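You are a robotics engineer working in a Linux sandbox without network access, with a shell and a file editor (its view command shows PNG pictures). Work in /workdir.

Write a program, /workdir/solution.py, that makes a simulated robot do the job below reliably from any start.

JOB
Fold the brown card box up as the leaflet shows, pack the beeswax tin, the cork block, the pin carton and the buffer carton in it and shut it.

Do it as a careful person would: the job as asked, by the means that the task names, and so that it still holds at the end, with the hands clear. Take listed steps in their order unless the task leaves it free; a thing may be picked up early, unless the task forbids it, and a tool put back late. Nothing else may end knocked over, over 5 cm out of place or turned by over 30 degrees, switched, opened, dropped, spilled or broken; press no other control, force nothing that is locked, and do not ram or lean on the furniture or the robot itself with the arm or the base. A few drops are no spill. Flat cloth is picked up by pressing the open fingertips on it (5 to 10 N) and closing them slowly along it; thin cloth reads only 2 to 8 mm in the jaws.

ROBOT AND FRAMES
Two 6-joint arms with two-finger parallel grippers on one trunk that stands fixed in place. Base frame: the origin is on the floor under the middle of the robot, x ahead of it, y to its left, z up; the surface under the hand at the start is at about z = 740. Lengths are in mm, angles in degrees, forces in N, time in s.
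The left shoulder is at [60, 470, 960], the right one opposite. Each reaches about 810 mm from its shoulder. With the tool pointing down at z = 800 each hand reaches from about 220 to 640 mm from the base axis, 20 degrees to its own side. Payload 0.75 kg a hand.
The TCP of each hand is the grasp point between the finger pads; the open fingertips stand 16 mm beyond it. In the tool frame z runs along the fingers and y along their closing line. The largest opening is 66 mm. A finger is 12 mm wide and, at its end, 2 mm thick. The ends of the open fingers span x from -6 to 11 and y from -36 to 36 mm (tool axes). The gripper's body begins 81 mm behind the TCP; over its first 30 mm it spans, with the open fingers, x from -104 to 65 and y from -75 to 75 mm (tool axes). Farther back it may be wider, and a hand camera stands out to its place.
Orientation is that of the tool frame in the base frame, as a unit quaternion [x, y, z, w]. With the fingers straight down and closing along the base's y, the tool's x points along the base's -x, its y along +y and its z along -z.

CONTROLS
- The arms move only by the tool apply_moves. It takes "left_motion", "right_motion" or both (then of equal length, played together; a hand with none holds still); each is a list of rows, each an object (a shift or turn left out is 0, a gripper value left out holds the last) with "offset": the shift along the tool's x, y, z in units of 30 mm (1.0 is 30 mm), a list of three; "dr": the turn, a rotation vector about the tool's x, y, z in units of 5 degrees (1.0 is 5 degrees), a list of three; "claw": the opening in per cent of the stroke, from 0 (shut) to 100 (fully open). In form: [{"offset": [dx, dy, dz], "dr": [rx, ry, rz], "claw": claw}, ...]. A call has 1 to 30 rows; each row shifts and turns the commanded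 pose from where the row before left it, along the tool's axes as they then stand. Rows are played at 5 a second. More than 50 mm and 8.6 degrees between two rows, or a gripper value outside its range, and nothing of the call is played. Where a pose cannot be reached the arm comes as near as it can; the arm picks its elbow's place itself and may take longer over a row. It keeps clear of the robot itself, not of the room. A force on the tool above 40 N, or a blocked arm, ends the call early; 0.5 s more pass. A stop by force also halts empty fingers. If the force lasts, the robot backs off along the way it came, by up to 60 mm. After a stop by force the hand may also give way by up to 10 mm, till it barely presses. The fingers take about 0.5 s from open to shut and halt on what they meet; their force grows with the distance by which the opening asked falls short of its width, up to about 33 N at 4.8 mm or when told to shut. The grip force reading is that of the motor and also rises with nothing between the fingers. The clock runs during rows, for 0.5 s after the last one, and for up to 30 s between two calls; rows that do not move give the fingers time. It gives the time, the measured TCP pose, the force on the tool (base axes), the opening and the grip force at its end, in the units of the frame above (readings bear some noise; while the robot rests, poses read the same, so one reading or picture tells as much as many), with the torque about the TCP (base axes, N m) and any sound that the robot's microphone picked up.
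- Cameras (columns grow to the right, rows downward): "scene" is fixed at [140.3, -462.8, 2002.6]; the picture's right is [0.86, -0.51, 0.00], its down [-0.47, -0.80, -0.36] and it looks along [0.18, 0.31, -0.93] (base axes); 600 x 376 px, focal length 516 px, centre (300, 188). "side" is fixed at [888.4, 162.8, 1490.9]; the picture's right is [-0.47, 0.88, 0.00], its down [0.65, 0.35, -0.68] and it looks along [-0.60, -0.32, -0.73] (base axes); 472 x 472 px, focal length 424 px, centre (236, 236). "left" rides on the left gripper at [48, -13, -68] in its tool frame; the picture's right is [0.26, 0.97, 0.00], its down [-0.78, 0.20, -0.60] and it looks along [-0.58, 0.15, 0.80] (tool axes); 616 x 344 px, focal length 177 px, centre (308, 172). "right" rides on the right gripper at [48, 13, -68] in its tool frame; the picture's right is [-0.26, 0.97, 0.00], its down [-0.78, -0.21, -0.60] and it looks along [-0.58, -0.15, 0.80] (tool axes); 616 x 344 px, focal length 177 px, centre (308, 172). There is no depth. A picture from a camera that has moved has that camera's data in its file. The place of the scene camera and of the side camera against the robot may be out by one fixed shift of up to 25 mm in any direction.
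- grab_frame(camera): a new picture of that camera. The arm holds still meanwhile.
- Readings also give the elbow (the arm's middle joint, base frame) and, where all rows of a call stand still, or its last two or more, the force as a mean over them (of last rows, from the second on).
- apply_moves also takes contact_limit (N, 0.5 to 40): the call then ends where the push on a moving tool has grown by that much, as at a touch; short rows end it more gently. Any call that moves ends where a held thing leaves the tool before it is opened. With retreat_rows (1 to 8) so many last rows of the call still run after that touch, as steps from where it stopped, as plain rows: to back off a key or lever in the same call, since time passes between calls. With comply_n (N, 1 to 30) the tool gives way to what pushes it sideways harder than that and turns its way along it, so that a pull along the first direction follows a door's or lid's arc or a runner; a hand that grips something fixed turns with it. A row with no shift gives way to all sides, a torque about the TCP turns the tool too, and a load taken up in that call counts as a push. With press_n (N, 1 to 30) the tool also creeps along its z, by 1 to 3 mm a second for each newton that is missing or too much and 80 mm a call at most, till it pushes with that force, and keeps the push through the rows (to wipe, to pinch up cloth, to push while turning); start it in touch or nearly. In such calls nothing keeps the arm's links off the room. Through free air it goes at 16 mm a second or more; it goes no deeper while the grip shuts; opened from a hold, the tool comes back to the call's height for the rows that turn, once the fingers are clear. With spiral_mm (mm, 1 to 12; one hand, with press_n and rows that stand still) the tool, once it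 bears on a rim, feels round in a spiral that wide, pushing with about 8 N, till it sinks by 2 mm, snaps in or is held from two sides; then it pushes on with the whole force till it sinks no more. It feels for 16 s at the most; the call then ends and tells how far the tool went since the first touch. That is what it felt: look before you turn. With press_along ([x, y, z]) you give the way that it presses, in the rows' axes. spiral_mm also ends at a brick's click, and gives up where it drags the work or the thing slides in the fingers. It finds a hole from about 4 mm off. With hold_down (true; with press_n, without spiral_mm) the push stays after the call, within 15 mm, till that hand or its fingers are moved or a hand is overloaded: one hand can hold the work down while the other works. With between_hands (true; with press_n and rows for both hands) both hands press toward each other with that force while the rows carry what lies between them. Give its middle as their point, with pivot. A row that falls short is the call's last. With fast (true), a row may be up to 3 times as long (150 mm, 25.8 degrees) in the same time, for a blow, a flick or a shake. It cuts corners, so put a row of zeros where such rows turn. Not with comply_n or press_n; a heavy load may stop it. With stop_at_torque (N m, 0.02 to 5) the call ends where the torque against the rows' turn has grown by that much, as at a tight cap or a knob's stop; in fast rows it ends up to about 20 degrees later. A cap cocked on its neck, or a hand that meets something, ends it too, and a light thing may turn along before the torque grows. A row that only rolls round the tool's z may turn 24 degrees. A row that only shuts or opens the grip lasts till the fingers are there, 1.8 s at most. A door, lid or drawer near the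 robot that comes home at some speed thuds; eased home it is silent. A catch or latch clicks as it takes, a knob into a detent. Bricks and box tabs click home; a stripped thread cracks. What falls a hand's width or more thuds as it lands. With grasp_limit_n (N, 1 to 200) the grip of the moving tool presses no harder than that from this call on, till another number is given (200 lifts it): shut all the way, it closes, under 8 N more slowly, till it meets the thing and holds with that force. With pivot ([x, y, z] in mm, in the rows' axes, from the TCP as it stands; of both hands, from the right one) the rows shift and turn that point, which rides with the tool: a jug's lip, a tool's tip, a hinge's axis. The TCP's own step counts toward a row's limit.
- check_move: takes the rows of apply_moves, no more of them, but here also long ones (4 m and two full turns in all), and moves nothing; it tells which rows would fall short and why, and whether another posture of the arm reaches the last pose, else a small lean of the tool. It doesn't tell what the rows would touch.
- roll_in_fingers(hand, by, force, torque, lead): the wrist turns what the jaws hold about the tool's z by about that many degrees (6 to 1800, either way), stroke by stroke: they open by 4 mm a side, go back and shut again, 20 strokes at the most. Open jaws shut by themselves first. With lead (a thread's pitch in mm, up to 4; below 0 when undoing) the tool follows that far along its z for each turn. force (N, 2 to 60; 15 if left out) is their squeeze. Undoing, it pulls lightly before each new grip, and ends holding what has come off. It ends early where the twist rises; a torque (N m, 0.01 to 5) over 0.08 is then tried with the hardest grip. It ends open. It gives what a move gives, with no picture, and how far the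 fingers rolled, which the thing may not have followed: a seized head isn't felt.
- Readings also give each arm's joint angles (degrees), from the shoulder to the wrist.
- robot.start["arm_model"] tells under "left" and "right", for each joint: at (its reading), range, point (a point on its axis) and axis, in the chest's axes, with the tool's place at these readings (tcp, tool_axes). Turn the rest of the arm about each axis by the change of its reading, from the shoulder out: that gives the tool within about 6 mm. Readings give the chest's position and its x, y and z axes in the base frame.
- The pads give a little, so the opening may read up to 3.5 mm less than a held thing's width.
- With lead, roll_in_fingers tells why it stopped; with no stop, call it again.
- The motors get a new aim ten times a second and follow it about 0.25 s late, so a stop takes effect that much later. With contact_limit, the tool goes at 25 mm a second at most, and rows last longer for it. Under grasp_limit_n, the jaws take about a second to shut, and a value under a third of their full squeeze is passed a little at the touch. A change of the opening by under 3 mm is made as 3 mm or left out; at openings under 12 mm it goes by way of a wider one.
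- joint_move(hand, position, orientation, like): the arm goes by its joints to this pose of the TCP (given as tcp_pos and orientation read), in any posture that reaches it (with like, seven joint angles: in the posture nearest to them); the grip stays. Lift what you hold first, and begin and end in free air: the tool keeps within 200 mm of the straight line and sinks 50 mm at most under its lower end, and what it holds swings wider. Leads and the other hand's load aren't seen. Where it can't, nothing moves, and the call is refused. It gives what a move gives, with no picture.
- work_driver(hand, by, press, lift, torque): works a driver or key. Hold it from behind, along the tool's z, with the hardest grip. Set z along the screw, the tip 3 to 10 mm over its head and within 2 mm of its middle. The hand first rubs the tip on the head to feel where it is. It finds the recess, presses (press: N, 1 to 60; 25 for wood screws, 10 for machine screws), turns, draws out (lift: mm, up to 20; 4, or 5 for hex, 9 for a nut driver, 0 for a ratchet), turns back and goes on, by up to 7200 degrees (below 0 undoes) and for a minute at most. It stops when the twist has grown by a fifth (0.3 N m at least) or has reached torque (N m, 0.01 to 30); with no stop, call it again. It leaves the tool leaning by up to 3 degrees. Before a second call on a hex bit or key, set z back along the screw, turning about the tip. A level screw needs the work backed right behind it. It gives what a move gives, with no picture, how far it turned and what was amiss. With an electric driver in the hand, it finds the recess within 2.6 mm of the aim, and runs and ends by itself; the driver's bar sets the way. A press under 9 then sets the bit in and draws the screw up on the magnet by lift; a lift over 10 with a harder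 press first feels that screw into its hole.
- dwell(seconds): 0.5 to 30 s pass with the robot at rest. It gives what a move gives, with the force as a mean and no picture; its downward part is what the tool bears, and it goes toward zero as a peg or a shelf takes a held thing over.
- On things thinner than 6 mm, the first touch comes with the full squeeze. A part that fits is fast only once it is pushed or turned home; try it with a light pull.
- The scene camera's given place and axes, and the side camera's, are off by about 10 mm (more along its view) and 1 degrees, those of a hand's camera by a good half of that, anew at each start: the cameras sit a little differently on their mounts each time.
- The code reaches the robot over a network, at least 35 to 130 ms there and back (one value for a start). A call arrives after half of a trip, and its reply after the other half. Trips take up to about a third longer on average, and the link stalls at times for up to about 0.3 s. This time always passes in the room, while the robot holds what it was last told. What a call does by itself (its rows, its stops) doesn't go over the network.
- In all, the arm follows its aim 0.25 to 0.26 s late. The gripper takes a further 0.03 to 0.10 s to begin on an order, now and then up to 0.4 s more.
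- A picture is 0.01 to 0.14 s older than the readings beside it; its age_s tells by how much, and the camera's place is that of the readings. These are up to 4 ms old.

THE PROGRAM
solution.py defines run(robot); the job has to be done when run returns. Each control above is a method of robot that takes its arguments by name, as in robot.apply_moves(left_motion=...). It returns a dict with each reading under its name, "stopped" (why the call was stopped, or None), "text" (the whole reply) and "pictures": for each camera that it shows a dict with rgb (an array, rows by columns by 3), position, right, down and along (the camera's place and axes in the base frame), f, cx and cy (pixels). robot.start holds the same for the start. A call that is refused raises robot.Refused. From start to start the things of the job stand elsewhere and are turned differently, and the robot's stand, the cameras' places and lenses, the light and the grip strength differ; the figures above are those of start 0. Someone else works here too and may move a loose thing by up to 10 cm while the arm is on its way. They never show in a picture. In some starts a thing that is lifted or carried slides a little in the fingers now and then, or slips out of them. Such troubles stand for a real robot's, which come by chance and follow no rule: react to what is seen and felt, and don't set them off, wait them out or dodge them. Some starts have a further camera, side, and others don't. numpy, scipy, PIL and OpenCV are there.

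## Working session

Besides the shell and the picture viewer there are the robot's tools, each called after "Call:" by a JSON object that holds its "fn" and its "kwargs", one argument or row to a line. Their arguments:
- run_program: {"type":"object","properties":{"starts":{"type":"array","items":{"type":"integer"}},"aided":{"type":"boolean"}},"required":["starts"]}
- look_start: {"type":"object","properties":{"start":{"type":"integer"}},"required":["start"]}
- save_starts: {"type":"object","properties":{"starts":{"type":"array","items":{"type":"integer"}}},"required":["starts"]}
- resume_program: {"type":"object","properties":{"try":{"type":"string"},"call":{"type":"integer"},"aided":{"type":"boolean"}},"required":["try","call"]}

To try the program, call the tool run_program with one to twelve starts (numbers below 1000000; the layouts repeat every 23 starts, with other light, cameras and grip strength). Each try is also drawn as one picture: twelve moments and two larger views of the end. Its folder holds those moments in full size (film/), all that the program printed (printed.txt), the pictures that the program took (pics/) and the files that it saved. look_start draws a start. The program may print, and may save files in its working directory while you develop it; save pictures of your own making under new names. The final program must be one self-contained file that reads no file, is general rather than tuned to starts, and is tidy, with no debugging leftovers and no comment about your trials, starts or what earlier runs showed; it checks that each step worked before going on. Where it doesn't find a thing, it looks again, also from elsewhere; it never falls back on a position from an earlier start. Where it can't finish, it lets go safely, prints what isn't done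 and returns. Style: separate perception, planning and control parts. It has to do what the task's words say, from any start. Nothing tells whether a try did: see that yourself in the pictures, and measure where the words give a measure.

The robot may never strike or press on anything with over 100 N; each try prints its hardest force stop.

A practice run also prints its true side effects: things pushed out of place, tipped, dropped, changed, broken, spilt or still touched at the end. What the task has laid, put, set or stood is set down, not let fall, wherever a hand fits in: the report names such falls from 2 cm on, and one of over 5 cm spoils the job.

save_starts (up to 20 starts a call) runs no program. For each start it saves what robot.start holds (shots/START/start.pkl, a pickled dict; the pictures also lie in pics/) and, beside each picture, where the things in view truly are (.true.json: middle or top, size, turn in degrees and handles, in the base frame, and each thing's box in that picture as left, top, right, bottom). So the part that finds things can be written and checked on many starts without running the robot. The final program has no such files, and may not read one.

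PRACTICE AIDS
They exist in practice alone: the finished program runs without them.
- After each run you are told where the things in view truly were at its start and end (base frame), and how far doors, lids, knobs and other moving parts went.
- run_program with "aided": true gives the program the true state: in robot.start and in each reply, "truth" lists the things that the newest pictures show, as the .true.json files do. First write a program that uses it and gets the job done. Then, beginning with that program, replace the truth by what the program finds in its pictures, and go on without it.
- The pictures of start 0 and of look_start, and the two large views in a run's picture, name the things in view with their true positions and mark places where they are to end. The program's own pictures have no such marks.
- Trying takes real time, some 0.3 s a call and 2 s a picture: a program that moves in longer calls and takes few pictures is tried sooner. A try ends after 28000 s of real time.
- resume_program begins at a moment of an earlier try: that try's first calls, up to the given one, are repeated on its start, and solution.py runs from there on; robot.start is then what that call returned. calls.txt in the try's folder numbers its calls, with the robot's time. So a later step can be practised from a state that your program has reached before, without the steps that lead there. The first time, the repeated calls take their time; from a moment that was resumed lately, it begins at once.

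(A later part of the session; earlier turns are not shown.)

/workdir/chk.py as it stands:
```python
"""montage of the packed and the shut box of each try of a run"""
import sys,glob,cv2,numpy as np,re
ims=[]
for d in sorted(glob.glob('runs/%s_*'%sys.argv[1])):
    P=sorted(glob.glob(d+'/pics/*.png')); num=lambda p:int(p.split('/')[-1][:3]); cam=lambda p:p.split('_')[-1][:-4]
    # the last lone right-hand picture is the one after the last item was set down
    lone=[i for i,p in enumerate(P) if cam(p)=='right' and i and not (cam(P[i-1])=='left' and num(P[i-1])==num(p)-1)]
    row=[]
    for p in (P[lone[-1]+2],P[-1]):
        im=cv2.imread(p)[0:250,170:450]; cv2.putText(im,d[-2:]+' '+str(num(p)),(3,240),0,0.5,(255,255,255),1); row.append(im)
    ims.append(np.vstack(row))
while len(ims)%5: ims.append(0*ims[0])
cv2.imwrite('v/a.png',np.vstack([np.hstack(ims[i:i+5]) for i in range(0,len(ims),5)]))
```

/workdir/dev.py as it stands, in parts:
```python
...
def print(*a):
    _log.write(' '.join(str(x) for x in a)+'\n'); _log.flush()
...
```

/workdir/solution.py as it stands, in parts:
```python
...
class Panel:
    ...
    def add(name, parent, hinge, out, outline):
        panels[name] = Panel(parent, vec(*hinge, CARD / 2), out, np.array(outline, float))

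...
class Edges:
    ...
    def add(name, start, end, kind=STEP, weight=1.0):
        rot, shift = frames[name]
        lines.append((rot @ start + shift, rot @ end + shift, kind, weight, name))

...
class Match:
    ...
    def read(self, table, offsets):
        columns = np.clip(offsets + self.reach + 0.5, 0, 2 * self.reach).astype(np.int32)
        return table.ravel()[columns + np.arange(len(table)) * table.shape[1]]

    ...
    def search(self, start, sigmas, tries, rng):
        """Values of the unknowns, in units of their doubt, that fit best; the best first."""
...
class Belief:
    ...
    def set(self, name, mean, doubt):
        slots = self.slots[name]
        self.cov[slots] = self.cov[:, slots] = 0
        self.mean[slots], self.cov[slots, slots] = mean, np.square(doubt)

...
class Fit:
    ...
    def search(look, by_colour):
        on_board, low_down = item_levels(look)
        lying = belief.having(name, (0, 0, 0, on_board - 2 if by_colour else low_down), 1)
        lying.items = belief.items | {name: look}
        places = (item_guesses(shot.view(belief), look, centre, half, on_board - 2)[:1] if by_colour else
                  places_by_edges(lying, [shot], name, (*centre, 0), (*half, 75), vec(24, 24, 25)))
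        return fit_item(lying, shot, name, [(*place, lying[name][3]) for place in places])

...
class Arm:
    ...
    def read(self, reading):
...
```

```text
truly, at the end (base frame, mm): brown card box middle [345.0, -106.0, 741.0], turned -90.0 degrees; brown card box inside top [346.0, -106.0, 743.0], turned -90.0 degrees; cork block middle [329.0, -98.0, 752.0], turned -95.0 degrees; pin carton middle [380.0, -115.0, 752.0], turned -90.0 degrees; buffer carton middle [333.0, -167.0, 752.0], turned 90.0 degrees; brown card box right lid wing middle [349.0, -205.0, 768.0], turned to 100.2 degrees (shut 90.0, open 0.0); brown card box right side middle [344.0, -213.0, 763.0], turned to 89.2 degrees (shut 90.0, open 0.0); brown card box left lid wing middle [349.0, -6.0, 768.0], turned to 97.7 degrees (shut 90.0, open 0.0); brown card box left side middle [345.0, 1.0, 763.0], turned to 89.2 degrees (shut 90.0, open 0.0); brown card box right back ear middle [403.0, -188.0, 763.0], turned to 89.3 degrees (shut 90.0, open 0.0); brown card box left back ear middle [403.0, -24.0, 763.0], turned to 89.3 degrees (shut 90.0, open 0.0); brown card box right front ear middle [286.0, -186.0, 763.0], turned to 89.5 degrees (shut 90.0, open 0.0); brown card box left front ear middle [286.0, -26.0, 763.0], turned to 89.5 degrees (shut 90.0, open 0.0); brown card box lid middle [352.0, -106.0, 784.0], turned to 93.7 degrees (shut 90.0, open 0.0); spare goods board middle [404.0, -361.0, 744.0], turned -72.0 degrees; brown card box wall top middle [286.0, -106.0, 785.0], turned to 81.2 degrees (shut 90.0, open 0.0)
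truly, parts that move: brown card box left back ear turns from 90 (shut) to 0 (open) degrees: 0 at the start, -27.9 to 147.5 on the way, 89.3 at the end; brown card box left side turns from 90 (shut) to 0 (open) degrees: 0 at the start, 0 to 146.5 on the way, 89.2 at the end; brown card box left lid wing turns from 90 (shut) to 0 (open) degrees: 0 at the start, 0 to 163.6 on the way, 97.7 at the end; brown card box right side turns from 90 (shut) to 0 (open) degrees: 0 at the start, 0 to 152.8 on the way, 89.2 at the end; brown card box left front ear turns from 90 (shut) to 0 (open) degrees: -0 at the start, -27.9 to 146.4 on the way, 89.5 at the end; brown card box right back ear turns from 90 (shut) to 0 (open) degrees: 0 at the start, -53.2 to 147.1 on the way, 89.3 at the end; brown card box back wall turns from 90 (shut) to 0 (open) degrees: -0 at the start, -0.2 to 91.8 on the way, 87.1 at the end; brown card box right front ear turns from 90 (shut) to 0 (open) degrees: -0 at the start, -53.2 to 144 on the way, 89.5 at the end
Done: find the blank
Done: calibrate
Done: fold the left side up
Done: fold the right side up
Done: fold the left front ear in
Done: fold the right front ear in
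Done: fold the front wall up
Done: bend the wall top
Done: roll the inner wall in
Done: fold the left back ear in
Done: fold the right back ear in
Done: fold the back wall up
Done: fold the left wing in
Done: fold the right wing in
Done: fold the flap
Done: pack the beeswax tin
Done: pack the cork block
Done: pack the pin carton
Done: pack the buffer carton
Done: shut the lid
The box is folded, packed and shut.

start 664899: the program ran to its end; ended at 1204 s after 433 calls; force stops 0; side effects: none; picture: runs/111_start664899/film.png
truly, at the start (base frame, mm): brown card box middle [314.0, -58.0, 741.0], turned -70.0 degrees; beeswax tin middle [442.0, 199.0, 758.0], turned -84.0 degrees; brown card box inside top [316.0, -58.0, 743.0], turned -70.0 degrees; cork block middle [359.0, 190.0, 758.0], turned -76.0 degrees; pin carton middle [425.0, -366.0, 758.0], turned -58.0 degrees; buffer carton middle [359.0, -416.0, 758.0], turned -47.0 degrees; spare goods board middle [387.0, -395.0, 744.0], turned -53.0 degrees; brown card box left side middle [270.0, 62.0, 741.0], turned to 0.0 degrees (shut 90.0, open 0.0); brown card box left back ear middle [347.0, 90.0, 741.0], turned to 0.0 degrees (shut 90.0, open 0.0); brown card box right side middle [359.0, -178.0, 741.0], turned to 0.0 degrees (shut 90.0, open 0.0); brown card box right back ear middle [436.0, -149.0, 741.0], turned to 0.0 degrees (shut 90.0, open 0.0); brown card box left front ear middle [190.0, 32.0, 741.0], turned to -0.0 degrees (shut 90.0, open 0.0); brown card box right front ear middle [279.0, -208.0, 741.0], turned to -0.0 degrees (shut 90.0, open 0.0); brown card box back wall middle [392.0, -29.0, 741.0], turned to -0.0 degrees (shut 90.0, open 0.0); brown card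 box front wall middle [236.0, -87.0, 741.0], turned to -0.0 degrees (shut 90.0, open 0.0); brown card box right lid wing middle [509.0, -111.0, 741.0], turned to 0.0 degrees (shut 90.0, open 0.0)
truly, at the end (base frame, mm): brown card box middle [345.0, -84.0, 741.0], turned -84.0 degrees; beeswax tin middle [341.0, -20.0, 752.0], turned -164.0 degrees; brown card box inside top [347.0, -83.0, 743.0], turned -84.0 degrees; cork block middle [331.0, -78.0, 752.0], turned -87.0 degrees; pin carton middle [380.0, -88.0, 752.0], turned 96.0 degrees; buffer carton middle [342.0, -147.0, 752.0], turned 95.0 degrees; brown card box right lid wing middle [360.0, -182.0, 766.0], turned to 99.8 degrees (shut 90.0, open 0.0); brown card box right side middle [356.0, -190.0, 763.0], turned to 89.7 degrees (shut 90.0, open 0.0); brown card box left lid wing middle [340.0, 17.0, 766.0], turned to 94.7 degrees (shut 90.0, open 0.0); brown card box left side middle [334.0, 22.0, 763.0], turned to 89.7 degrees (shut 90.0, open 0.0); brown card box left back ear middle [395.0, 4.0, 763.0], turned to 89.4 degrees (shut 90.0, open 0.0); brown card box right back ear middle [412.0, -159.0, 763.0], turned to 89.3 degrees (shut 90.0, open 0.0); brown card box right front ear middle [295.0, -169.0, 763.0], turned to 89.5 degrees (shut 90.0, open 0.0); brown card box left front ear middle [279.0, -11.0, 763.0], turned to 89.5 degrees (shut 90.0, open 0.0); brown card box lid middle [352.0, -83.0, 782.0], turned to 95.5 degrees (shut 90.0, open 0.0); brown card box wall top middle [287.0, -90.0, 785.0], turned to 85.1 degrees (shut 90.0, open 0.0)
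truly, parts that move: brown card box left side turns from 90 (shut) to 0 (open) degrees: 0 at the start, 0 to 146.9 on the way, 89.7 at the end; brown card box left back ear turns from 90 (shut) to 0 (open) degrees: 0 at the start, -29.6 to 146.8 on the way, 89.4 at the end; brown card box right side turns from 90 (shut) to 0 (open) degrees: 0 at the start, 0 to 146.7 on the way, 89.7 at the end; brown card box right back ear turns from 90 (shut) to 0 (open) degrees: 0 at the start, -28.8 to 147.8 on the way, 89.3 at the end; brown card box left front ear turns from 90 (shut) to 0 (open) degrees: -0 at the start, -29.6 to 145.6 on the way, 89.5 at the end; brown card box right front ear turns from 90 (shut) to 0 (open) degrees: -0 at the start, -28.9 to 146 on the way, 89.5 at the end; brown card box back wall turns from 90 (shut) to 0 (open) degrees: -0 at the start, -0.2 to 91.9 on the way, 87.3 at the end; brown card box front wall turns from 90 (shut) to 0 (open) degrees: -0 at the start, -0 to 90.7 on the way, 89.3 at the end
Done: find the blank
Done: calibrate
Done: fold the left side up
Done: fold the right side up
Done: fold the left front ear in
Done: fold the right front ear in
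Done: fold the front wall up
Done: bend the wall top
Done: roll the inner wall in
Done: fold the left back ear in
Done: fold the right back ear in
Done: fold the back wall up
Done: fold the left wing in
Done: fold the right wing in
Done: fold the flap
Done: pack the beeswax tin
Done: pack the cork block
Done: pack the pin carton
Done: pack the buffer carton
Done: shut the lid
The box is folded, packed and shut.

start 79619: the program ran to its end; ended at 1232 s after 453 calls; force stops 0; side effects: none; picture: runs/111_start79619/film.png
truly, at the start (base frame, mm): brown card box middle [361.0, -98.0, 741.0], turned -70.0 degrees; beeswax tin middle [403.0, 248.0, 758.0], turned 16.0 degrees; brown card box inside top [363.0, -97.0, 743.0], turned -70.0 degrees; cork block middle [426.0, 169.0, 758.0], turned 24.0 degrees; pin carton middle [374.0, -415.0, 758.0], turned 172.0 degrees; buffer carton middle [378.0, -332.0, 758.0], turned -177.0 degrees; spare goods board middle [376.0, -367.0, 744.0], turned 177.0 degrees; brown card box right front ear middle [326.0, -247.0, 741.0], turned to -0.0 degrees (shut 90.0, open 0.0); brown card box right side middle [406.0, -218.0, 741.0], turned to 0.0 degrees (shut 90.0, open 0.0); brown card box left side middle [317.0, 23.0, 741.0], turned to 0.0 degrees (shut 90.0, open 0.0); brown card box right back ear middle [483.0, -189.0, 741.0], turned to 0.0 degrees (shut 90.0, open 0.0); brown card box left front ear middle [237.0, -7.0, 741.0], turned to -0.0 degrees (shut 90.0, open 0.0); brown card box left back ear middle [394.0, 51.0, 741.0], turned to 0.0 degrees (shut 90.0, open 0.0); brown card box front wall middle [283.0, -127.0, 741.0], turned to -0.0 degrees (shut 90.0, open 0.0); brown card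 box wall top middle [260.0, -135.0, 741.0], turned to -0.0 degrees (shut 90.0, open 0.0); brown card box inner wall middle [237.0, -144.0, 741.0], turned to -0.0 degrees (shut 90.0, open 0.0)
truly, at the end (base frame, mm): brown card box middle [352.0, -64.0, 741.0], turned -88.0 degrees; brown card box inside top [353.0, -64.0, 743.0], turned -88.0 degrees; cork block middle [336.0, -60.0, 752.0], turned -90.0 degrees; pin carton middle [387.0, -72.0, 752.0], turned -88.0 degrees; buffer carton middle [341.0, -127.0, 752.0], turned -89.0 degrees; brown card box right lid wing middle [359.0, -164.0, 766.0], turned to 97.9 degrees (shut 90.0, open 0.0); brown card box right side middle [355.0, -171.0, 763.0], turned to 89.7 degrees (shut 90.0, open 0.0); brown card box left lid wing middle [354.0, 36.0, 766.0], turned to 97.6 degrees (shut 90.0, open 0.0); brown card box left side middle [349.0, 42.0, 763.0], turned to 89.7 degrees (shut 90.0, open 0.0); brown card box right back ear middle [412.0, -145.0, 763.0], turned to 89.3 degrees (shut 90.0, open 0.0); brown card box left back ear middle [408.0, 20.0, 763.0], turned to 89.4 degrees (shut 90.0, open 0.0); brown card box right front ear middle [295.0, -145.0, 763.0], turned to 89.5 degrees (shut 90.0, open 0.0); brown card box left front ear middle [291.0, 14.0, 763.0], turned to 89.5 degrees (shut 90.0, open 0.0); brown card box lid middle [359.0, -64.0, 782.0], turned to 95.3 degrees (shut 90.0, open 0.0); brown card box wall top middle [293.0, -66.0, 785.0], turned to 81.4 degrees (shut 90.0, open 0.0); brown card box back wall middle [414.0, -63.0, 763.0], turned to 87.3 degrees (shut 90.0, open 0.0)
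truly, parts that move: brown card box right front ear turns from 90 (shut) to 0 (open) degrees: -0 at the start, -46.5 to 146.3 on the way, 89.5 at the end; brown card box right side turns from 90 (shut) to 0 (open) degrees: 0 at the start, 0 to 150.9 on the way, 89.7 at the end; brown card box left side turns from 90 (shut) to 0 (open) degrees: 0 at the start, 0 to 148.4 on the way, 89.7 at the end; brown card box right back ear turns from 90 (shut) to 0 (open) degrees: 0 at the start, -46.5 to 146.6 on the way, 89.3 at the end; brown card box left front ear turns from 90 (shut) to 0 (open) degrees: -0 at the start, -36.6 to 146.9 on the way, 89.5 at the end; brown card box left back ear turns from 90 (shut) to 0 (open) degrees: 0 at the start, -36.5 to 146.5 on the way, 89.4 at the end; brown card box front wall turns from 90 (shut) to 0 (open) degrees: -0 at the start, -0 to 90.7 on the way, 89.4 at the end; brown card box wall top turns from 90 (shut) to 0 (open) degrees: -0 at the start, -0 to 98.1 on the way, 81.4 at the end
Done: find the blank
Done: calibrate
Done: fold the left side up
Done: fold the right side up
Done: fold the left front ear in
Done: fold the right front ear in
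Done: fold the front wall up
Done: bend the wall top
Done: roll the inner wall in
Done: fold the left back ear in
Done: fold the right back ear in
Done: fold the back wall up
Done: fold the left wing in
Done: fold the right wing in
Done: fold the flap
Done: pack the beeswax tin
Done: pack the cork block
Done: pack the pin carton
Done: pack the buffer carton
Done: shut the lid
The box is folded, packed and shut.

start 459350: the program ran to its end; ended at 1170 s after 432 calls; force stops 0; side effects: none; picture: runs/111_start459350/film.png
truly, at the start (base frame, mm): brown card box middle [394.0, -70.0, 741.0], turned -71.0 degrees; beeswax tin middle [379.0, 270.0, 758.0], turned -130.0 degrees; brown card box inside top [396.0, -69.0, 743.0], turned -71.0 degrees; cork block middle [316.0, 324.0, 758.0], turned -122.0 degrees; pin carton middle [509.0, -264.0, 758.0], turned -19.0 degrees; buffer carton middle [489.0, -344.0, 758.0], turned -8.0 degrees; brown card box front wall middle [315.0, -97.0, 741.0], turned to -0.0 degrees (shut 90.0, open 0.0); brown card box wall top middle [292.0, -105.0, 741.0], turned to -0.0 degrees (shut 90.0, open 0.0); brown card box inner wall middle [269.0, -114.0, 741.0], turned to -0.0 degrees (shut 90.0, open 0.0); brown card box right front ear middle [356.0, -219.0, 741.0], turned to -0.0 degrees (shut 90.0, open 0.0); brown card box right side middle [437.0, -190.0, 741.0], turned to 0.0 degrees (shut 90.0, open 0.0); brown card box left front ear middle [271.0, 23.0, 741.0], turned to -0.0 degrees (shut 90.0, open 0.0); brown card box back wall middle [473.0, -42.0, 741.0], turned to -0.0 degrees (shut 90.0, open 0.0); brown card box left side middle [352.0, 51.0, 741.0], turned to 0.0 degrees (shut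 90.0, open 0.0); brown card box right back ear middle [514.0, -163.0, 741.0], turned to 0.0 degrees (shut 90.0, open 0.0); brown card box left back ear middle [430.0, 78.0, 741.0], turned to 0.0 degrees (shut 90.0, open 0.0)
truly, at the end (base frame, mm): brown card box middle [343.0, -41.0, 741.0], turned -89.0 degrees; beeswax tin middle [345.0, 24.0, 752.0], turned 139.0 degrees; brown card box inside top [345.0, -41.0, 743.0], turned -89.0 degrees; cork block middle [329.0, -35.0, 752.0], turned 91.0 degrees; pin carton middle [380.0, -47.0, 752.0], turned 90.0 degrees; buffer carton middle [332.0, -103.0, 752.0], turned 91.0 degrees; brown card box right lid wing middle [350.0, -141.0, 767.0], turned to 97.9 degrees (shut 90.0, open 0.0); brown card box right side middle [345.0, -148.0, 763.0], turned to 89.5 degrees (shut 90.0, open 0.0); brown card box left lid wing middle [346.0, 59.0, 767.0], turned to 98.3 degrees (shut 90.0, open 0.0); brown card box left side middle [341.0, 66.0, 763.0], turned to 89.5 degrees (shut 90.0, open 0.0); brown card box right back ear middle [403.0, -122.0, 763.0], turned to 89.3 degrees (shut 90.0, open 0.0); brown card box left back ear middle [400.0, 42.0, 763.0], turned to 89.3 degrees (shut 90.0, open 0.0); brown card box right front ear middle [286.0, -122.0, 763.0], turned to 89.5 degrees (shut 90.0, open 0.0); brown card box left front ear middle [283.0, 37.0, 763.0], turned to 89.5 degrees (shut 90.0, open 0.0); brown card box lid middle [350.0, -41.0, 782.0], turned to 94.8 degrees (shut 90.0, open 0.0); brown card box wall top middle [284.0, -42.0, 785.0], turned to 82.6 degrees (shut 90.0, open 0.0)
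truly, parts that move: brown card box front wall turns from 90 (shut) to 0 (open) degrees: -0 at the start, -0 to 90.7 on the way, 89.4 at the end; brown card box wall top turns from 90 (shut) to 0 (open) degrees: -0 at the start, -0 to 98.5 on the way, 82.6 at the end; brown card box inner wall turns from 90 (shut) to 0 (open) degrees: -0 at the start, -0 to 110.9 on the way, 96.4 at the end; brown card box right front ear turns from 90 (shut) to 0 (open) degrees: -0 at the start, -42.2 to 146.4 on the way, 89.5 at the end; brown card box right side turns from 90 (shut) to 0 (open) degrees: 0 at the start, 0 to 149.8 on the way, 89.5 at the end; brown card box left front ear turns from 90 (shut) to 0 (open) degrees: -0 at the start, -29.6 to 146 on the way, 89.5 at the end; brown card box back wall turns from 90 (shut) to 0 (open) degrees: -0 at the start, -0.2 to 91.9 on the way, 87.3 at the end; brown card box left side turns from 90 (shut) to 0 (open) degrees: 0 at the start, 0 to 146.9 on the way, 89.5 at the end
Done: find the blank
Done: calibrate
Done: fold the left side up
Done: fold the right side up
Done: fold the left front ear in
Done: fold the right front ear in
Done: fold the front wall up
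Done: bend the wall top
Done: roll the inner wall in
Done: fold the left back ear in
Done: fold the right back ear in
Done: fold the back wall up
Done: fold the left wing in
Done: fold the right wing in
Done: fold the flap
Done: pack the beeswax tin
Done: pack the cork block
Done: pack the pin carton
Done: pack the buffer carton
Done: shut the lid
The box is folded, packed and shut.

start 855414: the program ran to its end; ended at 1198 s after 457 calls; force stops 0; side effects: none; picture: runs/111_start855414/film.png
truly, at the start (base frame, mm): brown card box middle [281.0, -65.0, 741.0], turned -70.0 degrees; beeswax tin middle [383.0, 229.0, 758.0], turned -87.0 degrees; brown card box inside top [283.0, -65.0, 743.0], turned -70.0 degrees; cork block middle [301.0, 225.0, 758.0], turned -79.0 degrees; pin carton middle [313.0, -395.0, 758.0], turned -172.0 degrees; buffer carton middle [295.0, -315.0, 758.0], turned -161.0 degrees; brown card box left back ear middle [316.0, 83.0, 741.0], turned to 0.0 degrees (shut 90.0, open 0.0); brown card box left lid wing middle [396.0, 101.0, 741.0], turned to 0.0 degrees (shut 90.0, open 0.0); brown card box left side middle [238.0, 55.0, 741.0], turned to 0.0 degrees (shut 90.0, open 0.0); brown card box back wall middle [360.0, -37.0, 741.0], turned to -0.0 degrees (shut 90.0, open 0.0); finish goods board middle [335.0, 227.0, 744.0], turned -87.0 degrees; brown card box lid middle [433.0, -11.0, 741.0], turned to -0.0 degrees (shut 90.0, open 0.0); brown card box lid flap middle [502.0, 14.0, 741.0], turned to 0.0 degrees (shut 90.0, open 0.0); spare goods board middle [303.0, -349.0, 744.0], turned -167.0 degrees; brown card box left front ear middle [158.0, 26.0, 741.0], turned to -0.0 degrees (shut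 90.0, open 0.0); brown card box front wall middle [203.0, -94.0, 741.0], turned to -0.0 degrees (shut 90.0, open 0.0)
truly, at the end (base frame, mm): brown card box middle [346.0, -40.0, 741.0], turned -87.0 degrees; beeswax tin middle [344.0, 24.0, 752.0], turned -168.0 degrees; brown card box inside top [348.0, -40.0, 743.0], turned -87.0 degrees; cork block middle [331.0, -34.0, 752.0], turned -88.0 degrees; pin carton middle [381.0, -47.0, 752.0], turned -86.0 degrees; buffer carton middle [336.0, -102.0, 752.0], turned -86.0 degrees; brown card box right lid wing middle [357.0, -139.0, 765.0], turned to 97.8 degrees (shut 90.0, open 0.0); brown card box right side middle [352.0, -146.0, 763.0], turned to 89.8 degrees (shut 90.0, open 0.0); brown card box left lid wing middle [346.0, 60.0, 765.0], turned to 96.8 degrees (shut 90.0, open 0.0); brown card box left side middle [341.0, 66.0, 763.0], turned to 89.8 degrees (shut 90.0, open 0.0); brown card box left back ear middle [400.0, 45.0, 763.0], turned to 89.4 degrees (shut 90.0, open 0.0); brown card box right back ear middle [409.0, -119.0, 763.0], turned to 89.4 degrees (shut 90.0, open 0.0); brown card box right front ear middle [292.0, -122.0, 763.0], turned to 89.5 degrees (shut 90.0, open 0.0); brown card box left front ear middle [284.0, 36.0, 763.0], turned to 89.5 degrees (shut 90.0, open 0.0); brown card box lid middle [353.0, -40.0, 781.0], turned to 96.0 degrees (shut 90.0, open 0.0); brown card box wall top middle [288.0, -43.0, 785.0], turned to 79.9 degrees (shut 90.0, open 0.0)
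truly, parts that move: brown card box left back ear turns from 90 (shut) to 0 (open) degrees: 0 at the start, -30.8 to 144.4 on the way, 89.4 at the end; brown card box left lid wing turns from 90 (shut) to 0 (open) degrees: 0 at the start, 0 to 162.1 on the way, 96.8 at the end; brown card box left side turns from 90 (shut) to 0 (open) degrees: 0 at the start, 0 to 147.1 on the way, 89.8 at the end; brown card box back wall turns from 90 (shut) to 0 (open) degrees: -0 at the start, -0.2 to 91.8 on the way, 87.3 at the end; brown card box lid turns from 90 (shut) to 0 (open) degrees: -0 at the start, -0.9 to 96 on the way, 96 at the end; brown card box lid flap turns from 90 (shut) to 0 (open) degrees: 0 at the start, 0 to 104.5 on the way, 83.5 at the end; brown card box left front ear turns from 90 (shut) to 0 (open) degrees: -0 at the start, -30.8 to 146.6 on the way, 89.5 at the end; brown card box front wall turns from 90 (shut) to 0 (open) degrees: -0 at the start, -0 to 90.7 on the way, 89.4 at the end
Done: find the blank
Done: calibrate
Done: fold the left side up
Done: fold the right side up
Done: fold the left front ear in
Done: fold the right front ear in
Done: fold the front wall up
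Done: bend the wall top
Done: roll the inner wall in
Done: fold the left back ear in
Done: fold the right back ear in
Done: fold the back wall up
Done: fold the left wing in
Done: fold the right wing in
Done: fold the flap
Done: pack the beeswax tin
Done: pack the cork block
Done: pack the pin carton
Done: pack the buffer carton
Done: shut the lid
The box is folded, packed and shut.
```

```bash
cd /workdir; sed -i "s/d\[-2:\]+' '+str(num(p))/d.split('start')[1]/; s/len(ims)%5/len(ims)%6/; s/i:i+5/i:i+6/; s/len(ims),5/len(ims),6/" chk.py; python3 chk.py 111
```

```text
(no output)
```

View /workdir/v/a.png

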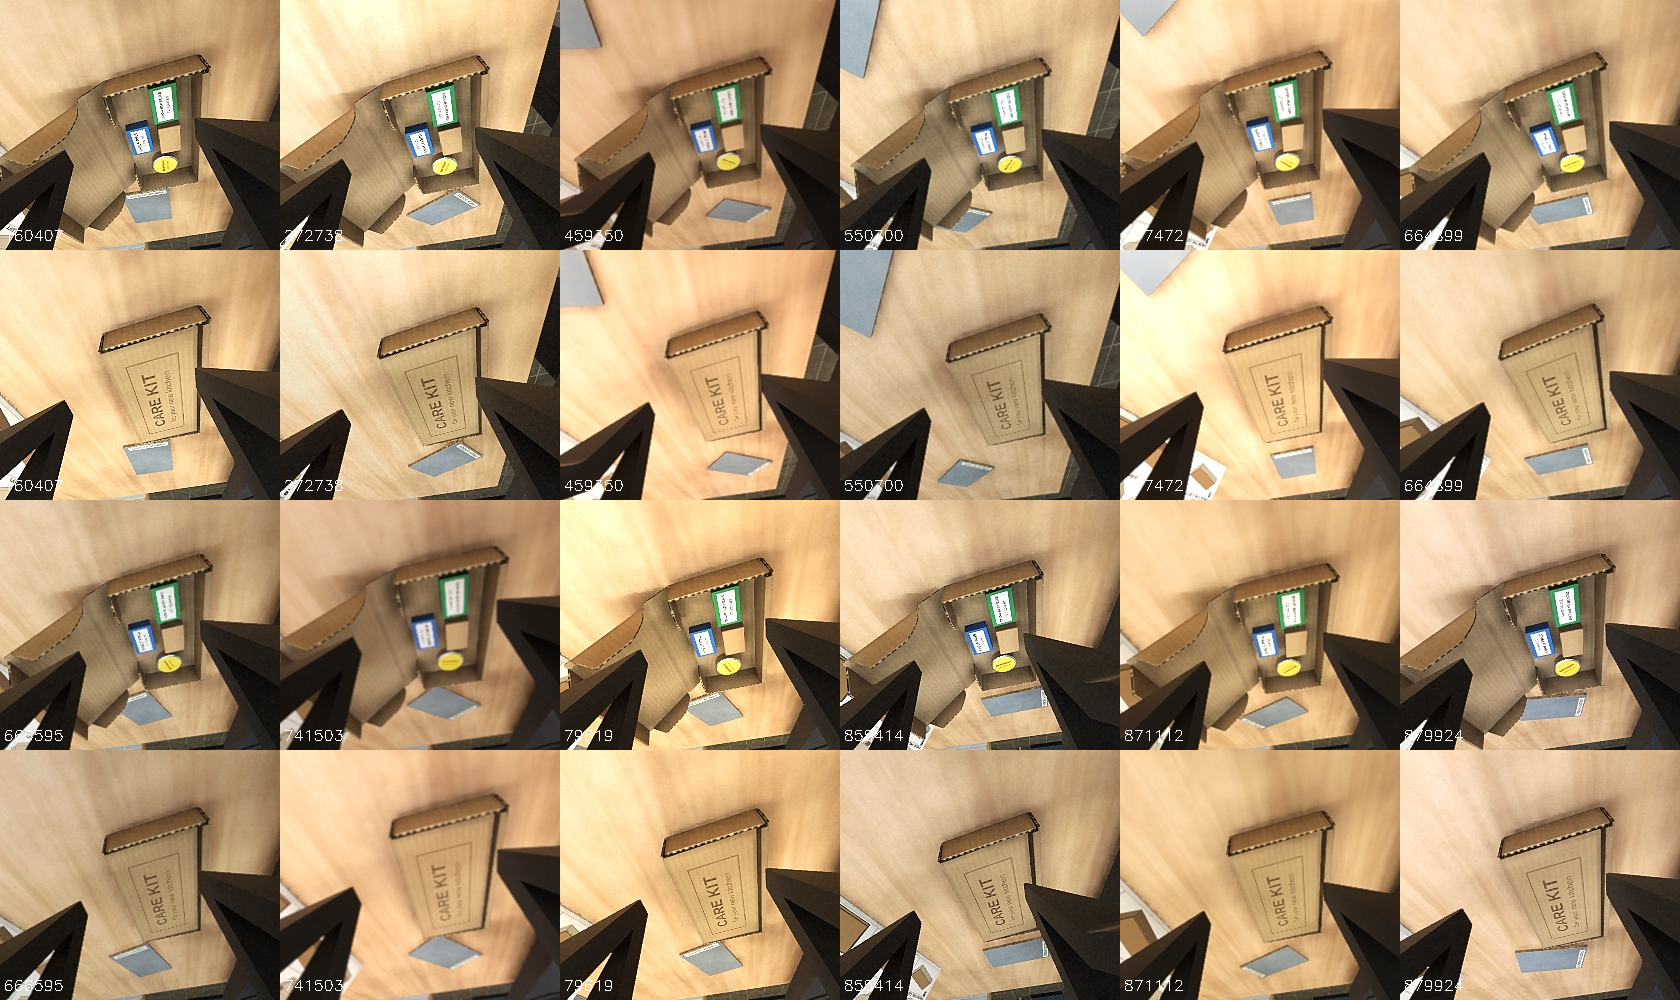

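```bash
cd /workdir; grep -n -i "stop" runs/111_start272738/calls.txt | head -3 | cut -c1-220; sed -n 1,3p runs/111_start272738/calls.txt | cut -c1-200; python3 - <<'E'
import ast,re,collections
s=open('/workdir/solution.py').read(); t=ast.parse(s)
names=collections.Counter(re.findall(r'[A-Za-z_]\w*',s))
defs=set()
for n in ast.walk(t):
    if isinstance(n,(ast.FunctionDef,ast.ClassDef)): defs.add(n.name)
    elif isinstance(n,ast.Name) and isinstance(n.ctx,ast.Store): defs.add(n.id)
    elif isinstance(n,ast.Attribute) and isinstance(n.ctx,ast.Store): defs.add(n.attr)
    elif isinstance(n,ast.alias): defs.add(n.asname or n.name)
    elif isinstance(n,ast.arg): defs.add(n.arg)
print('used once:',[d for d in defs if names[d]<2 and not d.startswith('__')])
print([l for l in s.split('\n') if re.search(r'\bopen\(|truth|pickle|imwrite|TODO|debug|trial|start \d|run \d',l)])
print(max(map(len,s.split('\n'))))
E
cmp solution.py sol_111.py && echo same
```

```text
1 6.7 s apply_moves
2 7.8 s apply_moves
3 8.6 s joint_move
used once: ['run']
[]
120
same
```

```bash
cd /workdir; ./R "upto=4"; cat solution.py
```

```text
import sys; sys.path.insert(0,'/workdir')
from dv import *

def run(robot): develop(robot,upto=4)
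```

Call:
{"fn": "run_program", "kwargs": {
  "starts": [272738],
  "aided": true
}}

```text
start 272738: the program ran to its end; ended at 210 s after 95 calls; force stops 0; side effects: none; picture: runs/112_start272738/film.png
truly, at the start (base frame, mm): brown card box middle [364.0, -168.0, 741.0], turned -88.0 degrees; beeswax tin middle [420.0, 192.0, 758.0], turned -60.0 degrees; brown card box inside top [365.0, -168.0, 743.0], turned -88.0 degrees; cork block middle [348.0, 151.0, 758.0], turned -52.0 degrees; pin carton middle [507.0, -416.0, 758.0], turned 18.0 degrees; buffer carton middle [540.0, -492.0, 758.0], turned 29.0 degrees; brown card box right back ear middle [451.0, -293.0, 741.0], turned to 0.0 degrees (shut 90.0, open 0.0); spare goods board middle [526.0, -460.0, 744.0], turned 23.0 degrees; brown card box right lid wing middle [532.0, -279.0, 741.0], turned to 0.0 degrees (shut 90.0, open 0.0); brown card box right side middle [369.0, -296.0, 741.0], turned to 0.0 degrees (shut 90.0, open 0.0); brown card box left front ear middle [273.0, -44.0, 741.0], turned to -0.0 degrees (shut 90.0, open 0.0); brown card box left side middle [359.0, -40.0, 741.0], turned to 0.0 degrees (shut 90.0, open 0.0); brown card box right front ear middle [283.0, -299.0, 741.0], turned to -0.0 degrees (shut 90.0, open 0.0); brown card box back wall middle [447.0, -165.0, 741.0], turned to -0.0 degrees (shut 90.0, open 0.0); brown card box left back ear middle [441.0, -37.0, 741.0], turned to 0.0 degrees (shut 90.0, open 0.0); brown card box front wall middle [280.0, -171.0, 741.0], turned to -0.0 degrees (shut 90.0, open 0.0)
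truly, at the end (base frame, mm): brown card box middle [346.0, -102.0, 741.0], turned -89.0 degrees; beeswax tin middle [420.0, 192.0, 758.0], turned -60.0 degrees; brown card box inside top [348.0, -102.0, 743.0], turned -89.0 degrees; cork block middle [348.0, 151.0, 758.0], turned -52.0 degrees; pin carton middle [507.0, -416.0, 758.0], turned 18.0 degrees; buffer carton middle [540.0, -492.0, 758.0], turned 29.0 degrees; brown card box left side middle [343.0, 8.0, 763.0], turned to 81.4 degrees (shut 90.0, open 0.0); brown card box right side middle [349.0, -209.0, 763.0], turned to 87.9 degrees (shut 90.0, open 0.0); brown card box left back ear middle [425.0, 15.0, 762.0], turned to -12.7 degrees (shut 90.0, open 0.0); brown card box right back ear middle [431.0, -213.0, 763.0], turned to -14.8 degrees (shut 90.0, open 0.0); brown card box right front ear middle [264.0, -219.0, 763.0], turned to -14.8 degrees (shut 90.0, open 0.0); brown card box left front ear middle [258.0, 11.0, 762.0], turned to -12.6 degrees (shut 90.0, open 0.0); finish goods board middle [379.0, 168.0, 744.0], turned -60.0 degrees; brown card box left lid wing middle [507.0, 20.0, 742.0], turned to 0.0 degrees (shut 90.0, open 0.0); brown card box right lid wing middle [513.0, -216.0, 742.0], turned to 0.0 degrees (shut 90.0, open 0.0); brown card box back wall middle [429.0, -100.0, 742.0], turned to 0.0 degrees (shut 90.0, open 0.0)
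truly, parts that move: brown card box right back ear turns from 90 (shut) to 0 (open) degrees: 0 at the start, -31 to 0.1 on the way, -14.8 at the end; brown card box right lid wing turns from 90 (shut) to 0 (open) degrees: 0 at the start, 0 to 0 on the way, 0 at the end; brown card box right side turns from 90 (shut) to 0 (open) degrees: 0 at the start, 0 to 147.2 on the way, 87.9 at the end; brown card box left front ear turns from 90 (shut) to 0 (open) degrees: -0 at the start, -27.8 to -0 on the way, -12.6 at the end; brown card box left side turns from 90 (shut) to 0 (open) degrees: 0 at the start, 0 to 145.9 on the way, 81.4 at the end; brown card box right front ear turns from 90 (shut) to 0 (open) degrees: -0 at the start, -31.1 to -0 on the way, -14.8 at the end; brown card box back wall turns from 90 (shut) to 0 (open) degrees: -0 at the start, -0 to 0.1 on the way, 0 at the end; brown card box left back ear turns from 90 (shut) to 0 (open) degrees: 0 at the start, -27.8 to 0.2 on the way, -12.7 at the end
```

```bash
cd /workdir; cp sol_111.py solution.py; awk '/^== 3 /,/^== 4 /' runs/112_*/log.txt | grep -v "pic \|hover\|approach" | cut -c1-190 | head -30
```

```text
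== 3 fold the right side up @ 57 t=124 real=89 
  gl 96 0.68 222 base (345,-118,2) off(-2.2,-1.1,-0.4) LS=88(+0) LFE=-12(+0) LBE=-13(+0) 
#61 slide:123 L(9.2,68.3,16.1) e(0.0,2.3,-0.9) P(-1,1,-1) R(8.8,-65.7,17.5) e(-0.4,0.3,0.5) P(-1,0,-2)  |  
#62 slide:125 L(6.3,70.9,2.0) e(-2.9,4.9,-1.0) P(6,-12,-17) R(7.5,-68.4,1.9) e(-1.7,-2.4,-1.1) P(4,4,-15)  | box=347,-118,2 
#63 slide:125 L(6.0,71.0,2.3) e(-0.3,0.1,0.3) P(-3,8,-1) R(7.2,-68.2,2.2) e(-0.3,0.1,0.3) P(0,0,-8)  |  
#64 slide:128 L(6.5,73.8,2.5) e(-0.2,1.2,0.2) P(-1,6,-3) R(7.1,-66.1,2.9) e(-0.0,0.6,0.6) P(0,0,1)  | box=347,-116,1 LS=85 
#65 slide:128 L(5.9,76.2,2.5) e(-0.3,1.7,-0.1) P(-4,7,-3) R(3.8,-62.7,2.6) e(-2.4,2.7,-0.3) P(-3,-1,-2)  | box=347,-114,1 
#66 slide:128 L(5.0,77.9,2.6) e(-0.8,2.3,0.1) P(-4,7,-3) R(1.5,-60.9,2.9) e(-3.9,2.4,0.3) P(3,2,-2)  | box=346,-112,1 
#67 slide:128 L(4.4,79.1,2.7) e(-0.9,1.8,0.2) P(-2,6,-3) R(-0.9,-58.6,2.7) e(-5.4,3.0,-0.2) P(2,1,0)  | box=345,-111,1 
#68 slide:128 L(4.3,80.5,2.6) e(-0.6,2.1,-0.1) P(-4,6,-4) R(-0.6,-56.7,2.5) e(-4.2,2.8,-0.1) P(5,4,-8)  | box=345,-110,1 
#69 slide:128 L(4.0,81.5,2.5) e(-0.4,1.8,-0.2) P(-4,6,-4) R(-0.3,-55.8,2.4) e(-3.0,1.7,-0.2) P(3,4,-10)  | box=345,-109,1 
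#70 slide:128 L(3.7,82.9,2.6) e(-0.2,1.5,0.1) P(-5,7,-3) R(0.1,-55.0,2.3) e(-1.7,0.9,-0.1) P(3,5,-13)  | box=345,-108,2 LS=83 
#71 slide:128 L(2.7,84.4,2.5) e(-0.7,1.1,-0.1) P(-5,7,-2) R(0.1,-54.6,2.3) e(-0.8,-0.0,-0.0) P(3,5,-12)  |  
#72 lift:33 L(3.9,82.7,90.5) e(0.4,-0.7,0.5) P(-1,0,3) R(2.3,-54.5,90.5) e(1.4,0.1,0.5) P(-1,0,2)  | box=347,-107,2 LS=81 
  FIT 116 0.64 299 base (344,-108,2) off(-2.5,-0.7,-0.2) LS=82(+0) LFE=-12(+0) LBE=-13(-0) 
  gl 95 0.64 245 base (345,-107,2) off(-2.1,-0.5,-0.4) LS=83(+1) LFE=-13(-0) LBE=-13(-0) 
#79 hold_down:45 L(-1.7,38.7,9.1) e(-1.7,-0.3,-1.9) P(2,-3,-1)  |  
#80 hold_down:46 L(-0.7,40.0,2.2) e(-0.7,1.0,-0.8) P(-3,7,-15)  | box=346,-105,2 
#81 scoop:168 L(-2.3,50.7,2.4) e(-2.3,2.7,-0.6) P(-3,7,-4)  | box=344,-96,1 
#82 scoop:169 R(-1.1,-119.1,17.2) e(-1.1,-0.4,-0.6) P(1,0,-2)  | box=344,-95,1 
#83 scoop:170 R(-1.4,-119.1,5.3) e(-1.4,-0.4,-0.5) P(3,1,-10)  | box=344,-94,1 
#84 scoop:173 L(0.5,39.8,2.2) e(0.5,1.8,-0.8) P(0,-7,-18) R(0.6,-116.8,5.3) e(0.6,0.4,-0.4) P(4,18,-10)  | box=347,-106,2 
#85 scoop:177 R(0.5,-114.3,20.1) e(-0.1,-0.6,-3.4) P(1,15,2)  | RS=19 
#86 scoop:177 R(0.9,-106.5,33.6) e(0.3,1.2,-0.3) P(2,15,-4)  | RS=41 
#87 scoop:183 L(-0.1,41.7,2.1) e(-0.1,2.7,-0.9) P(-4,6,-12) R(0.4,-135.6,38.1) e(0.4,-0.4,-0.9) P(-3,-1,2)  | box=347,-104,2 RS=17 
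#88 fold_up:191 R(2.2,-113.7,20.9) e(2.2,-1.7,-0.4) P(3,3,-3)  | box=346,-104,2 
#89 fold_up:193 R(0.2,-49.1,39.6) e(0.2,-0.1,3.2) P(6,8,-17)  | box=345,-103,1 RS=142 RFE=-13 RBE=-13 
#90 fold_up:194  | box=346,-102,1 RS=147 RFE=-31 RBE=-31 
#91 fold_up:195 R(-0.5,-90.9,48.7) e(-0.5,0.2,-0.9) P(-3,-1,2)  | RS=88 RFE=-15 RBE=-15 
#92 lift:33 L(2.2,38.3,91.7) e(2.2,-0.7,1.7) P(-1,0,2) R(1.7,-91.3,90.1) e(1.7,-0.3,0.1) P(1,0,3)  |  
```

```bash
cd /workdir; cmp solution.py sol_111.py && echo same; python3 - <<'E'
import random,glob
used={int(d.split('start')[1]) for d in glob.glob('runs/*_start*')}|{700001+101*k for k in range(20)}
prev={s%23 for s in [595196, 551272, 488175, 830688, 136800, 323691, 227448, 89170, 141940, 981229, 362843]}
random.seed(1228); out=[]
for m in sorted(prev):
    while True:
        s=random.randrange(1000,999000)
        if s%23==m and s not in used: out.append(s); break
print(out)
E
```

```text
same
[741727, 460622, 955192, 715372, 658888, 761400, 761933, 18280, 640891, 356474, 652532]
```

Call:
{"fn": "run_program", "kwargs": {
  "starts": [741727,460622,955192,715372,658888,761400,761933,18280,640891,356474,652532]
}}

```text
start 741727: the program ran to its end; ended at 1181 s after 429 calls; force stops 0; side effects: none; picture: runs/113_start741727/film.png
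truly, at the start (base frame, mm): brown card box middle [328.0, -99.0, 741.0], turned -83.0 degrees; beeswax tin middle [407.0, 186.0, 758.0], turned -88.0 degrees; brown card box inside top [329.0, -98.0, 743.0], turned -83.0 degrees; cork block middle [324.0, 183.0, 758.0], turned -80.0 degrees; pin carton middle [322.0, -381.0, 758.0], turned 95.0 degrees; buffer carton middle [404.0, -366.0, 758.0], turned 106.0 degrees; brown card box left side middle [313.0, 29.0, 741.0], turned to 0.0 degrees (shut 90.0, open 0.0); brown card box left back ear middle [395.0, 38.0, 741.0], turned to 0.0 degrees (shut 90.0, open 0.0); brown card box left lid wing middle [477.0, 37.0, 741.0], turned to 0.0 degrees (shut 90.0, open 0.0); brown card box left front ear middle [228.0, 19.0, 741.0], turned to -0.0 degrees (shut 90.0, open 0.0); brown card box back wall middle [410.0, -89.0, 741.0], turned to -0.0 degrees (shut 90.0, open 0.0); finish goods board middle [359.0, 184.0, 744.0], turned -88.0 degrees; brown card box lid middle [488.0, -80.0, 741.0], turned to -0.0 degrees (shut 90.0, open 0.0); brown card box front wall middle [245.0, -108.0, 741.0], turned to -0.0 degrees (shut 90.0, open 0.0); brown card box wall top middle [220.0, -111.0, 741.0], turned to -0.0 degrees (shut 90.0, open 0.0); brown card box inner wall middle [196.0, -114.0, 741.0], turned to -0.0 degrees (shut 90.0, open 0.0)
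truly, at the end (base frame, mm): brown card box middle [346.0, -45.0, 741.0], turned -90.0 degrees; brown card box inside top [348.0, -45.0, 743.0], turned -90.0 degrees; cork block middle [329.0, -39.0, 752.0], turned -93.0 degrees; pin carton middle [380.0, -53.0, 752.0], turned 89.0 degrees; buffer carton middle [333.0, -109.0, 752.0], turned 89.0 degrees; brown card box right lid wing middle [351.0, -145.0, 766.0], turned to 99.6 degrees (shut 90.0, open 0.0); brown card box right side middle [346.0, -152.0, 763.0], turned to 89.6 degrees (shut 90.0, open 0.0); brown card box left lid wing middle [351.0, 55.0, 766.0], turned to 97.0 degrees (shut 90.0, open 0.0); brown card box left side middle [346.0, 61.0, 763.0], turned to 89.6 degrees (shut 90.0, open 0.0); brown card box right back ear middle [405.0, -128.0, 763.0], turned to 89.3 degrees (shut 90.0, open 0.0); brown card box left back ear middle [404.0, 37.0, 763.0], turned to 89.3 degrees (shut 90.0, open 0.0); brown card box right front ear middle [288.0, -125.0, 763.0], turned to 89.5 degrees (shut 90.0, open 0.0); brown card box left front ear middle [287.0, 34.0, 763.0], turned to 89.5 degrees (shut 90.0, open 0.0); brown card box lid middle [353.0, -45.0, 782.0], turned to 95.2 degrees (shut 90.0, open 0.0); finish goods board middle [359.0, 184.0, 744.0], turned -88.0 degrees; brown card box wall top middle [288.0, -46.0, 785.0], turned to 80.4 degrees (shut 90.0, open 0.0)
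truly, parts that move: brown card box left side turns from 90 (shut) to 0 (open) degrees: 0 at the start, 0 to 149.1 on the way, 89.6 at the end; brown card box left back ear turns from 90 (shut) to 0 (open) degrees: 0 at the start, -39.2 to 144.9 on the way, 89.3 at the end; brown card box left lid wing turns from 90 (shut) to 0 (open) degrees: 0 at the start, 0 to 163.1 on the way, 97 at the end; brown card box left front ear turns from 90 (shut) to 0 (open) degrees: -0 at the start, -39.3 to 146.6 on the way, 89.5 at the end; brown card box back wall turns from 90 (shut) to 0 (open) degrees: -0 at the start, -0.1 to 91.8 on the way, 87.3 at the end; brown card box lid turns from 90 (shut) to 0 (open) degrees: -0 at the start, -0.7 to 95.2 on the way, 95.2 at the end; brown card box front wall turns from 90 (shut) to 0 (open) degrees: -0 at the start, -0 to 90.7 on the way, 89.4 at the end; brown card box wall top turns from 90 (shut) to 0 (open) degrees: -0 at the start, -0 to 98.3 on the way, 80.4 at the end
Done: find the blank
Done: calibrate
Done: fold the left side up
Done: fold the right side up
Done: fold the left front ear in
Done: fold the right front ear in
Done: fold the front wall up
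Done: bend the wall top
Done: roll the inner wall in
Done: fold the left back ear in
Done: fold the right back ear in
Done: fold the back wall up
Done: fold the left wing in
Done: fold the right wing in
Done: fold the flap
Done: pack the beeswax tin
Done: pack the cork block
Done: pack the pin carton
Done: pack the buffer carton
Done: shut the lid
The box is folded, packed and shut.

start 460622: the program ran to its end; ended at 1215 s after 451 calls; force stops 0; side effects: none; picture: runs/113_start460622/film.png
truly, at the start (base frame, mm): brown card box middle [257.0, -84.0, 741.0], turned -115.0 degrees; beeswax tin middle [462.0, 240.0, 758.0], turned -47.0 degrees; brown card box inside top [259.0, -85.0, 743.0], turned -115.0 degrees; cork block middle [402.0, 183.0, 758.0], turned -39.0 degrees; pin carton middle [452.0, -425.0, 758.0], turned -134.0 degrees; buffer carton middle [388.0, -373.0, 758.0], turned -123.0 degrees; brown card box right lid wing middle [357.0, -260.0, 741.0], turned to 0.0 degrees (shut 90.0, open 0.0); spare goods board middle [415.0, -395.0, 744.0], turned -129.0 degrees; brown card box right back ear middle [279.0, -235.0, 741.0], turned to 0.0 degrees (shut 90.0, open 0.0); brown card box lid middle [404.0, -152.0, 741.0], turned to -0.0 degrees (shut 90.0, open 0.0); brown card box lid flap middle [471.0, -182.0, 741.0], turned to 0.0 degrees (shut 90.0, open 0.0); brown card box right side middle [204.0, -200.0, 741.0], turned to 0.0 degrees (shut 90.0, open 0.0); brown card box left side middle [311.0, 32.0, 741.0], turned to 0.0 degrees (shut 90.0, open 0.0); brown card box back wall middle [333.0, -119.0, 741.0], turned to -0.0 degrees (shut 90.0, open 0.0); brown card box left front ear middle [233.0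, 68.0, 741.0], turned to -0.0 degrees (shut 90.0, open 0.0); brown card box left back ear middle [386.0, -2.0, 741.0], turned to 0.0 degrees (shut 90.0, open 0.0)
truly, at the end (base frame, mm): brown card box middle [352.0, -63.0, 741.0], turned -86.0 degrees; beeswax tin middle [348.0, 2.0, 752.0], turned -104.0 degrees; brown card box inside top [354.0, -63.0, 743.0], turned -86.0 degrees; cork block middle [338.0, -57.0, 752.0], turned -87.0 degrees; pin carton middle [388.0, -67.0, 752.0], turned -86.0 degrees; buffer carton middle [346.0, -122.0, 752.0], turned -86.0 degrees; brown card box right lid wing middle [364.0, -162.0, 766.0], turned to 99.2 degrees (shut 90.0, open 0.0); brown card box right side middle [360.0, -169.0, 763.0], turned to 89.6 degrees (shut 90.0, open 0.0); brown card box left lid wing middle [350.0, 36.0, 766.0], turned to 99.5 degrees (shut 90.0, open 0.0); brown card box left side middle [345.0, 43.0, 763.0], turned to 89.6 degrees (shut 90.0, open 0.0); brown card box left back ear middle [405.0, 23.0, 763.0], turned to 89.3 degrees (shut 90.0, open 0.0); brown card box right back ear middle [416.0, -141.0, 763.0], turned to 89.4 degrees (shut 90.0, open 0.0); brown card box left front ear middle [289.0, 12.0, 763.0], turned to 89.5 degrees (shut 90.0, open 0.0); brown card box lid middle [359.0, -63.0, 782.0], turned to 95.2 degrees (shut 90.0, open 0.0); brown card box wall top middle [294.0, -67.0, 785.0], turned to 79.7 degrees (shut 90.0, open 0.0); brown card box back wall middle [415.0, -59.0, 763.0], turned to 87.3 degrees (shut 90.0, open 0.0)
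truly, parts that move: brown card box right lid wing turns from 90 (shut) to 0 (open) degrees: 0 at the start, 0 to 166 on the way, 99.2 at the end; brown card box right back ear turns from 90 (shut) to 0 (open) degrees: 0 at the start, -45.5 to 147.9 on the way, 89.4 at the end; brown card box lid turns from 90 (shut) to 0 (open) degrees: -0 at the start, -0.8 to 95.2 on the way, 95.2 at the end; brown card box lid flap turns from 90 (shut) to 0 (open) degrees: 0 at the start, 0 to 111 on the way, 84.4 at the end; brown card box right side turns from 90 (shut) to 0 (open) degrees: 0 at the start, 0 to 150.6 on the way, 89.6 at the end; brown card box left side turns from 90 (shut) to 0 (open) degrees: 0 at the start, 0 to 145.8 on the way, 89.6 at the end; brown card box back wall turns from 90 (shut) to 0 (open) degrees: -0 at the start, -0.3 to 91.9 on the way, 87.3 at the end; brown card box left front ear turns from 90 (shut) to 0 (open) degrees: -0 at the start, -27.4 to 145.8 on the way, 89.5 at the end
Done: find the blank
Done: calibrate
Done: fold the left side up
Done: fold the right side up
Done: fold the left front ear in
Done: fold the right front ear in
Done: fold the front wall up
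Done: bend the wall top
Done: roll the inner wall in
Done: fold the left back ear in
Done: fold the right back ear in
Done: fold the back wall up
Done: fold the left wing in
Done: fold the right wing in
Done: fold the flap
Done: pack the beeswax tin
Done: pack the cork block
Done: pack the pin carton
Done: pack the buffer carton
Done: shut the lid
The box is folded, packed and shut.

start 955192: the program ran to its end; ended at 1337 s after 507 calls; force stops 0; side effects: none; picture: runs/113_start955192/film.png
truly, at the start (base frame, mm): brown card box middle [389.0, 21.0, 741.0], turned -96.0 degrees; beeswax tin middle [581.0, 278.0, 758.0], turned -77.0 degrees; brown card box inside top [391.0, 20.0, 743.0], turned -96.0 degrees; cork block middle [500.0, 260.0, 758.0], turned -69.0 degrees; pin carton middle [426.0, -344.0, 758.0], turned 138.0 degrees; buffer carton middle [477.0, -278.0, 758.0], turned 149.0 degrees; brown card box left front ear middle [317.0, 157.0, 741.0], turned to -0.0 degrees (shut 90.0, open 0.0); brown card box left side middle [402.0, 148.0, 741.0], turned to 0.0 degrees (shut 90.0, open 0.0); brown card box front wall middle [307.0, 29.0, 741.0], turned to -0.0 degrees (shut 90.0, open 0.0); brown card box wall top middle [282.0, 32.0, 741.0], turned to -0.0 degrees (shut 90.0, open 0.0); brown card box inner wall middle [258.0, 34.0, 741.0], turned to -0.0 degrees (shut 90.0, open 0.0); brown card box right front ear middle [291.0, -98.0, 741.0], turned to -0.0 degrees (shut 90.0, open 0.0); brown card box right side middle [376.0, -107.0, 741.0], turned to 0.0 degrees (shut 90.0, open 0.0); brown card box left back ear middle [485.0, 139.0, 741.0], turned to 0.0 degrees (shut 90.0, open 0.0); brown card box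 back wall middle [472.0, 12.0, 741.0], turned to -0.0 degrees (shut 90.0, open 0.0); brown card box right back ear middle [459.0, -115.0, 741.0], turned to 0.0 degrees (shut 90.0, open 0.0)
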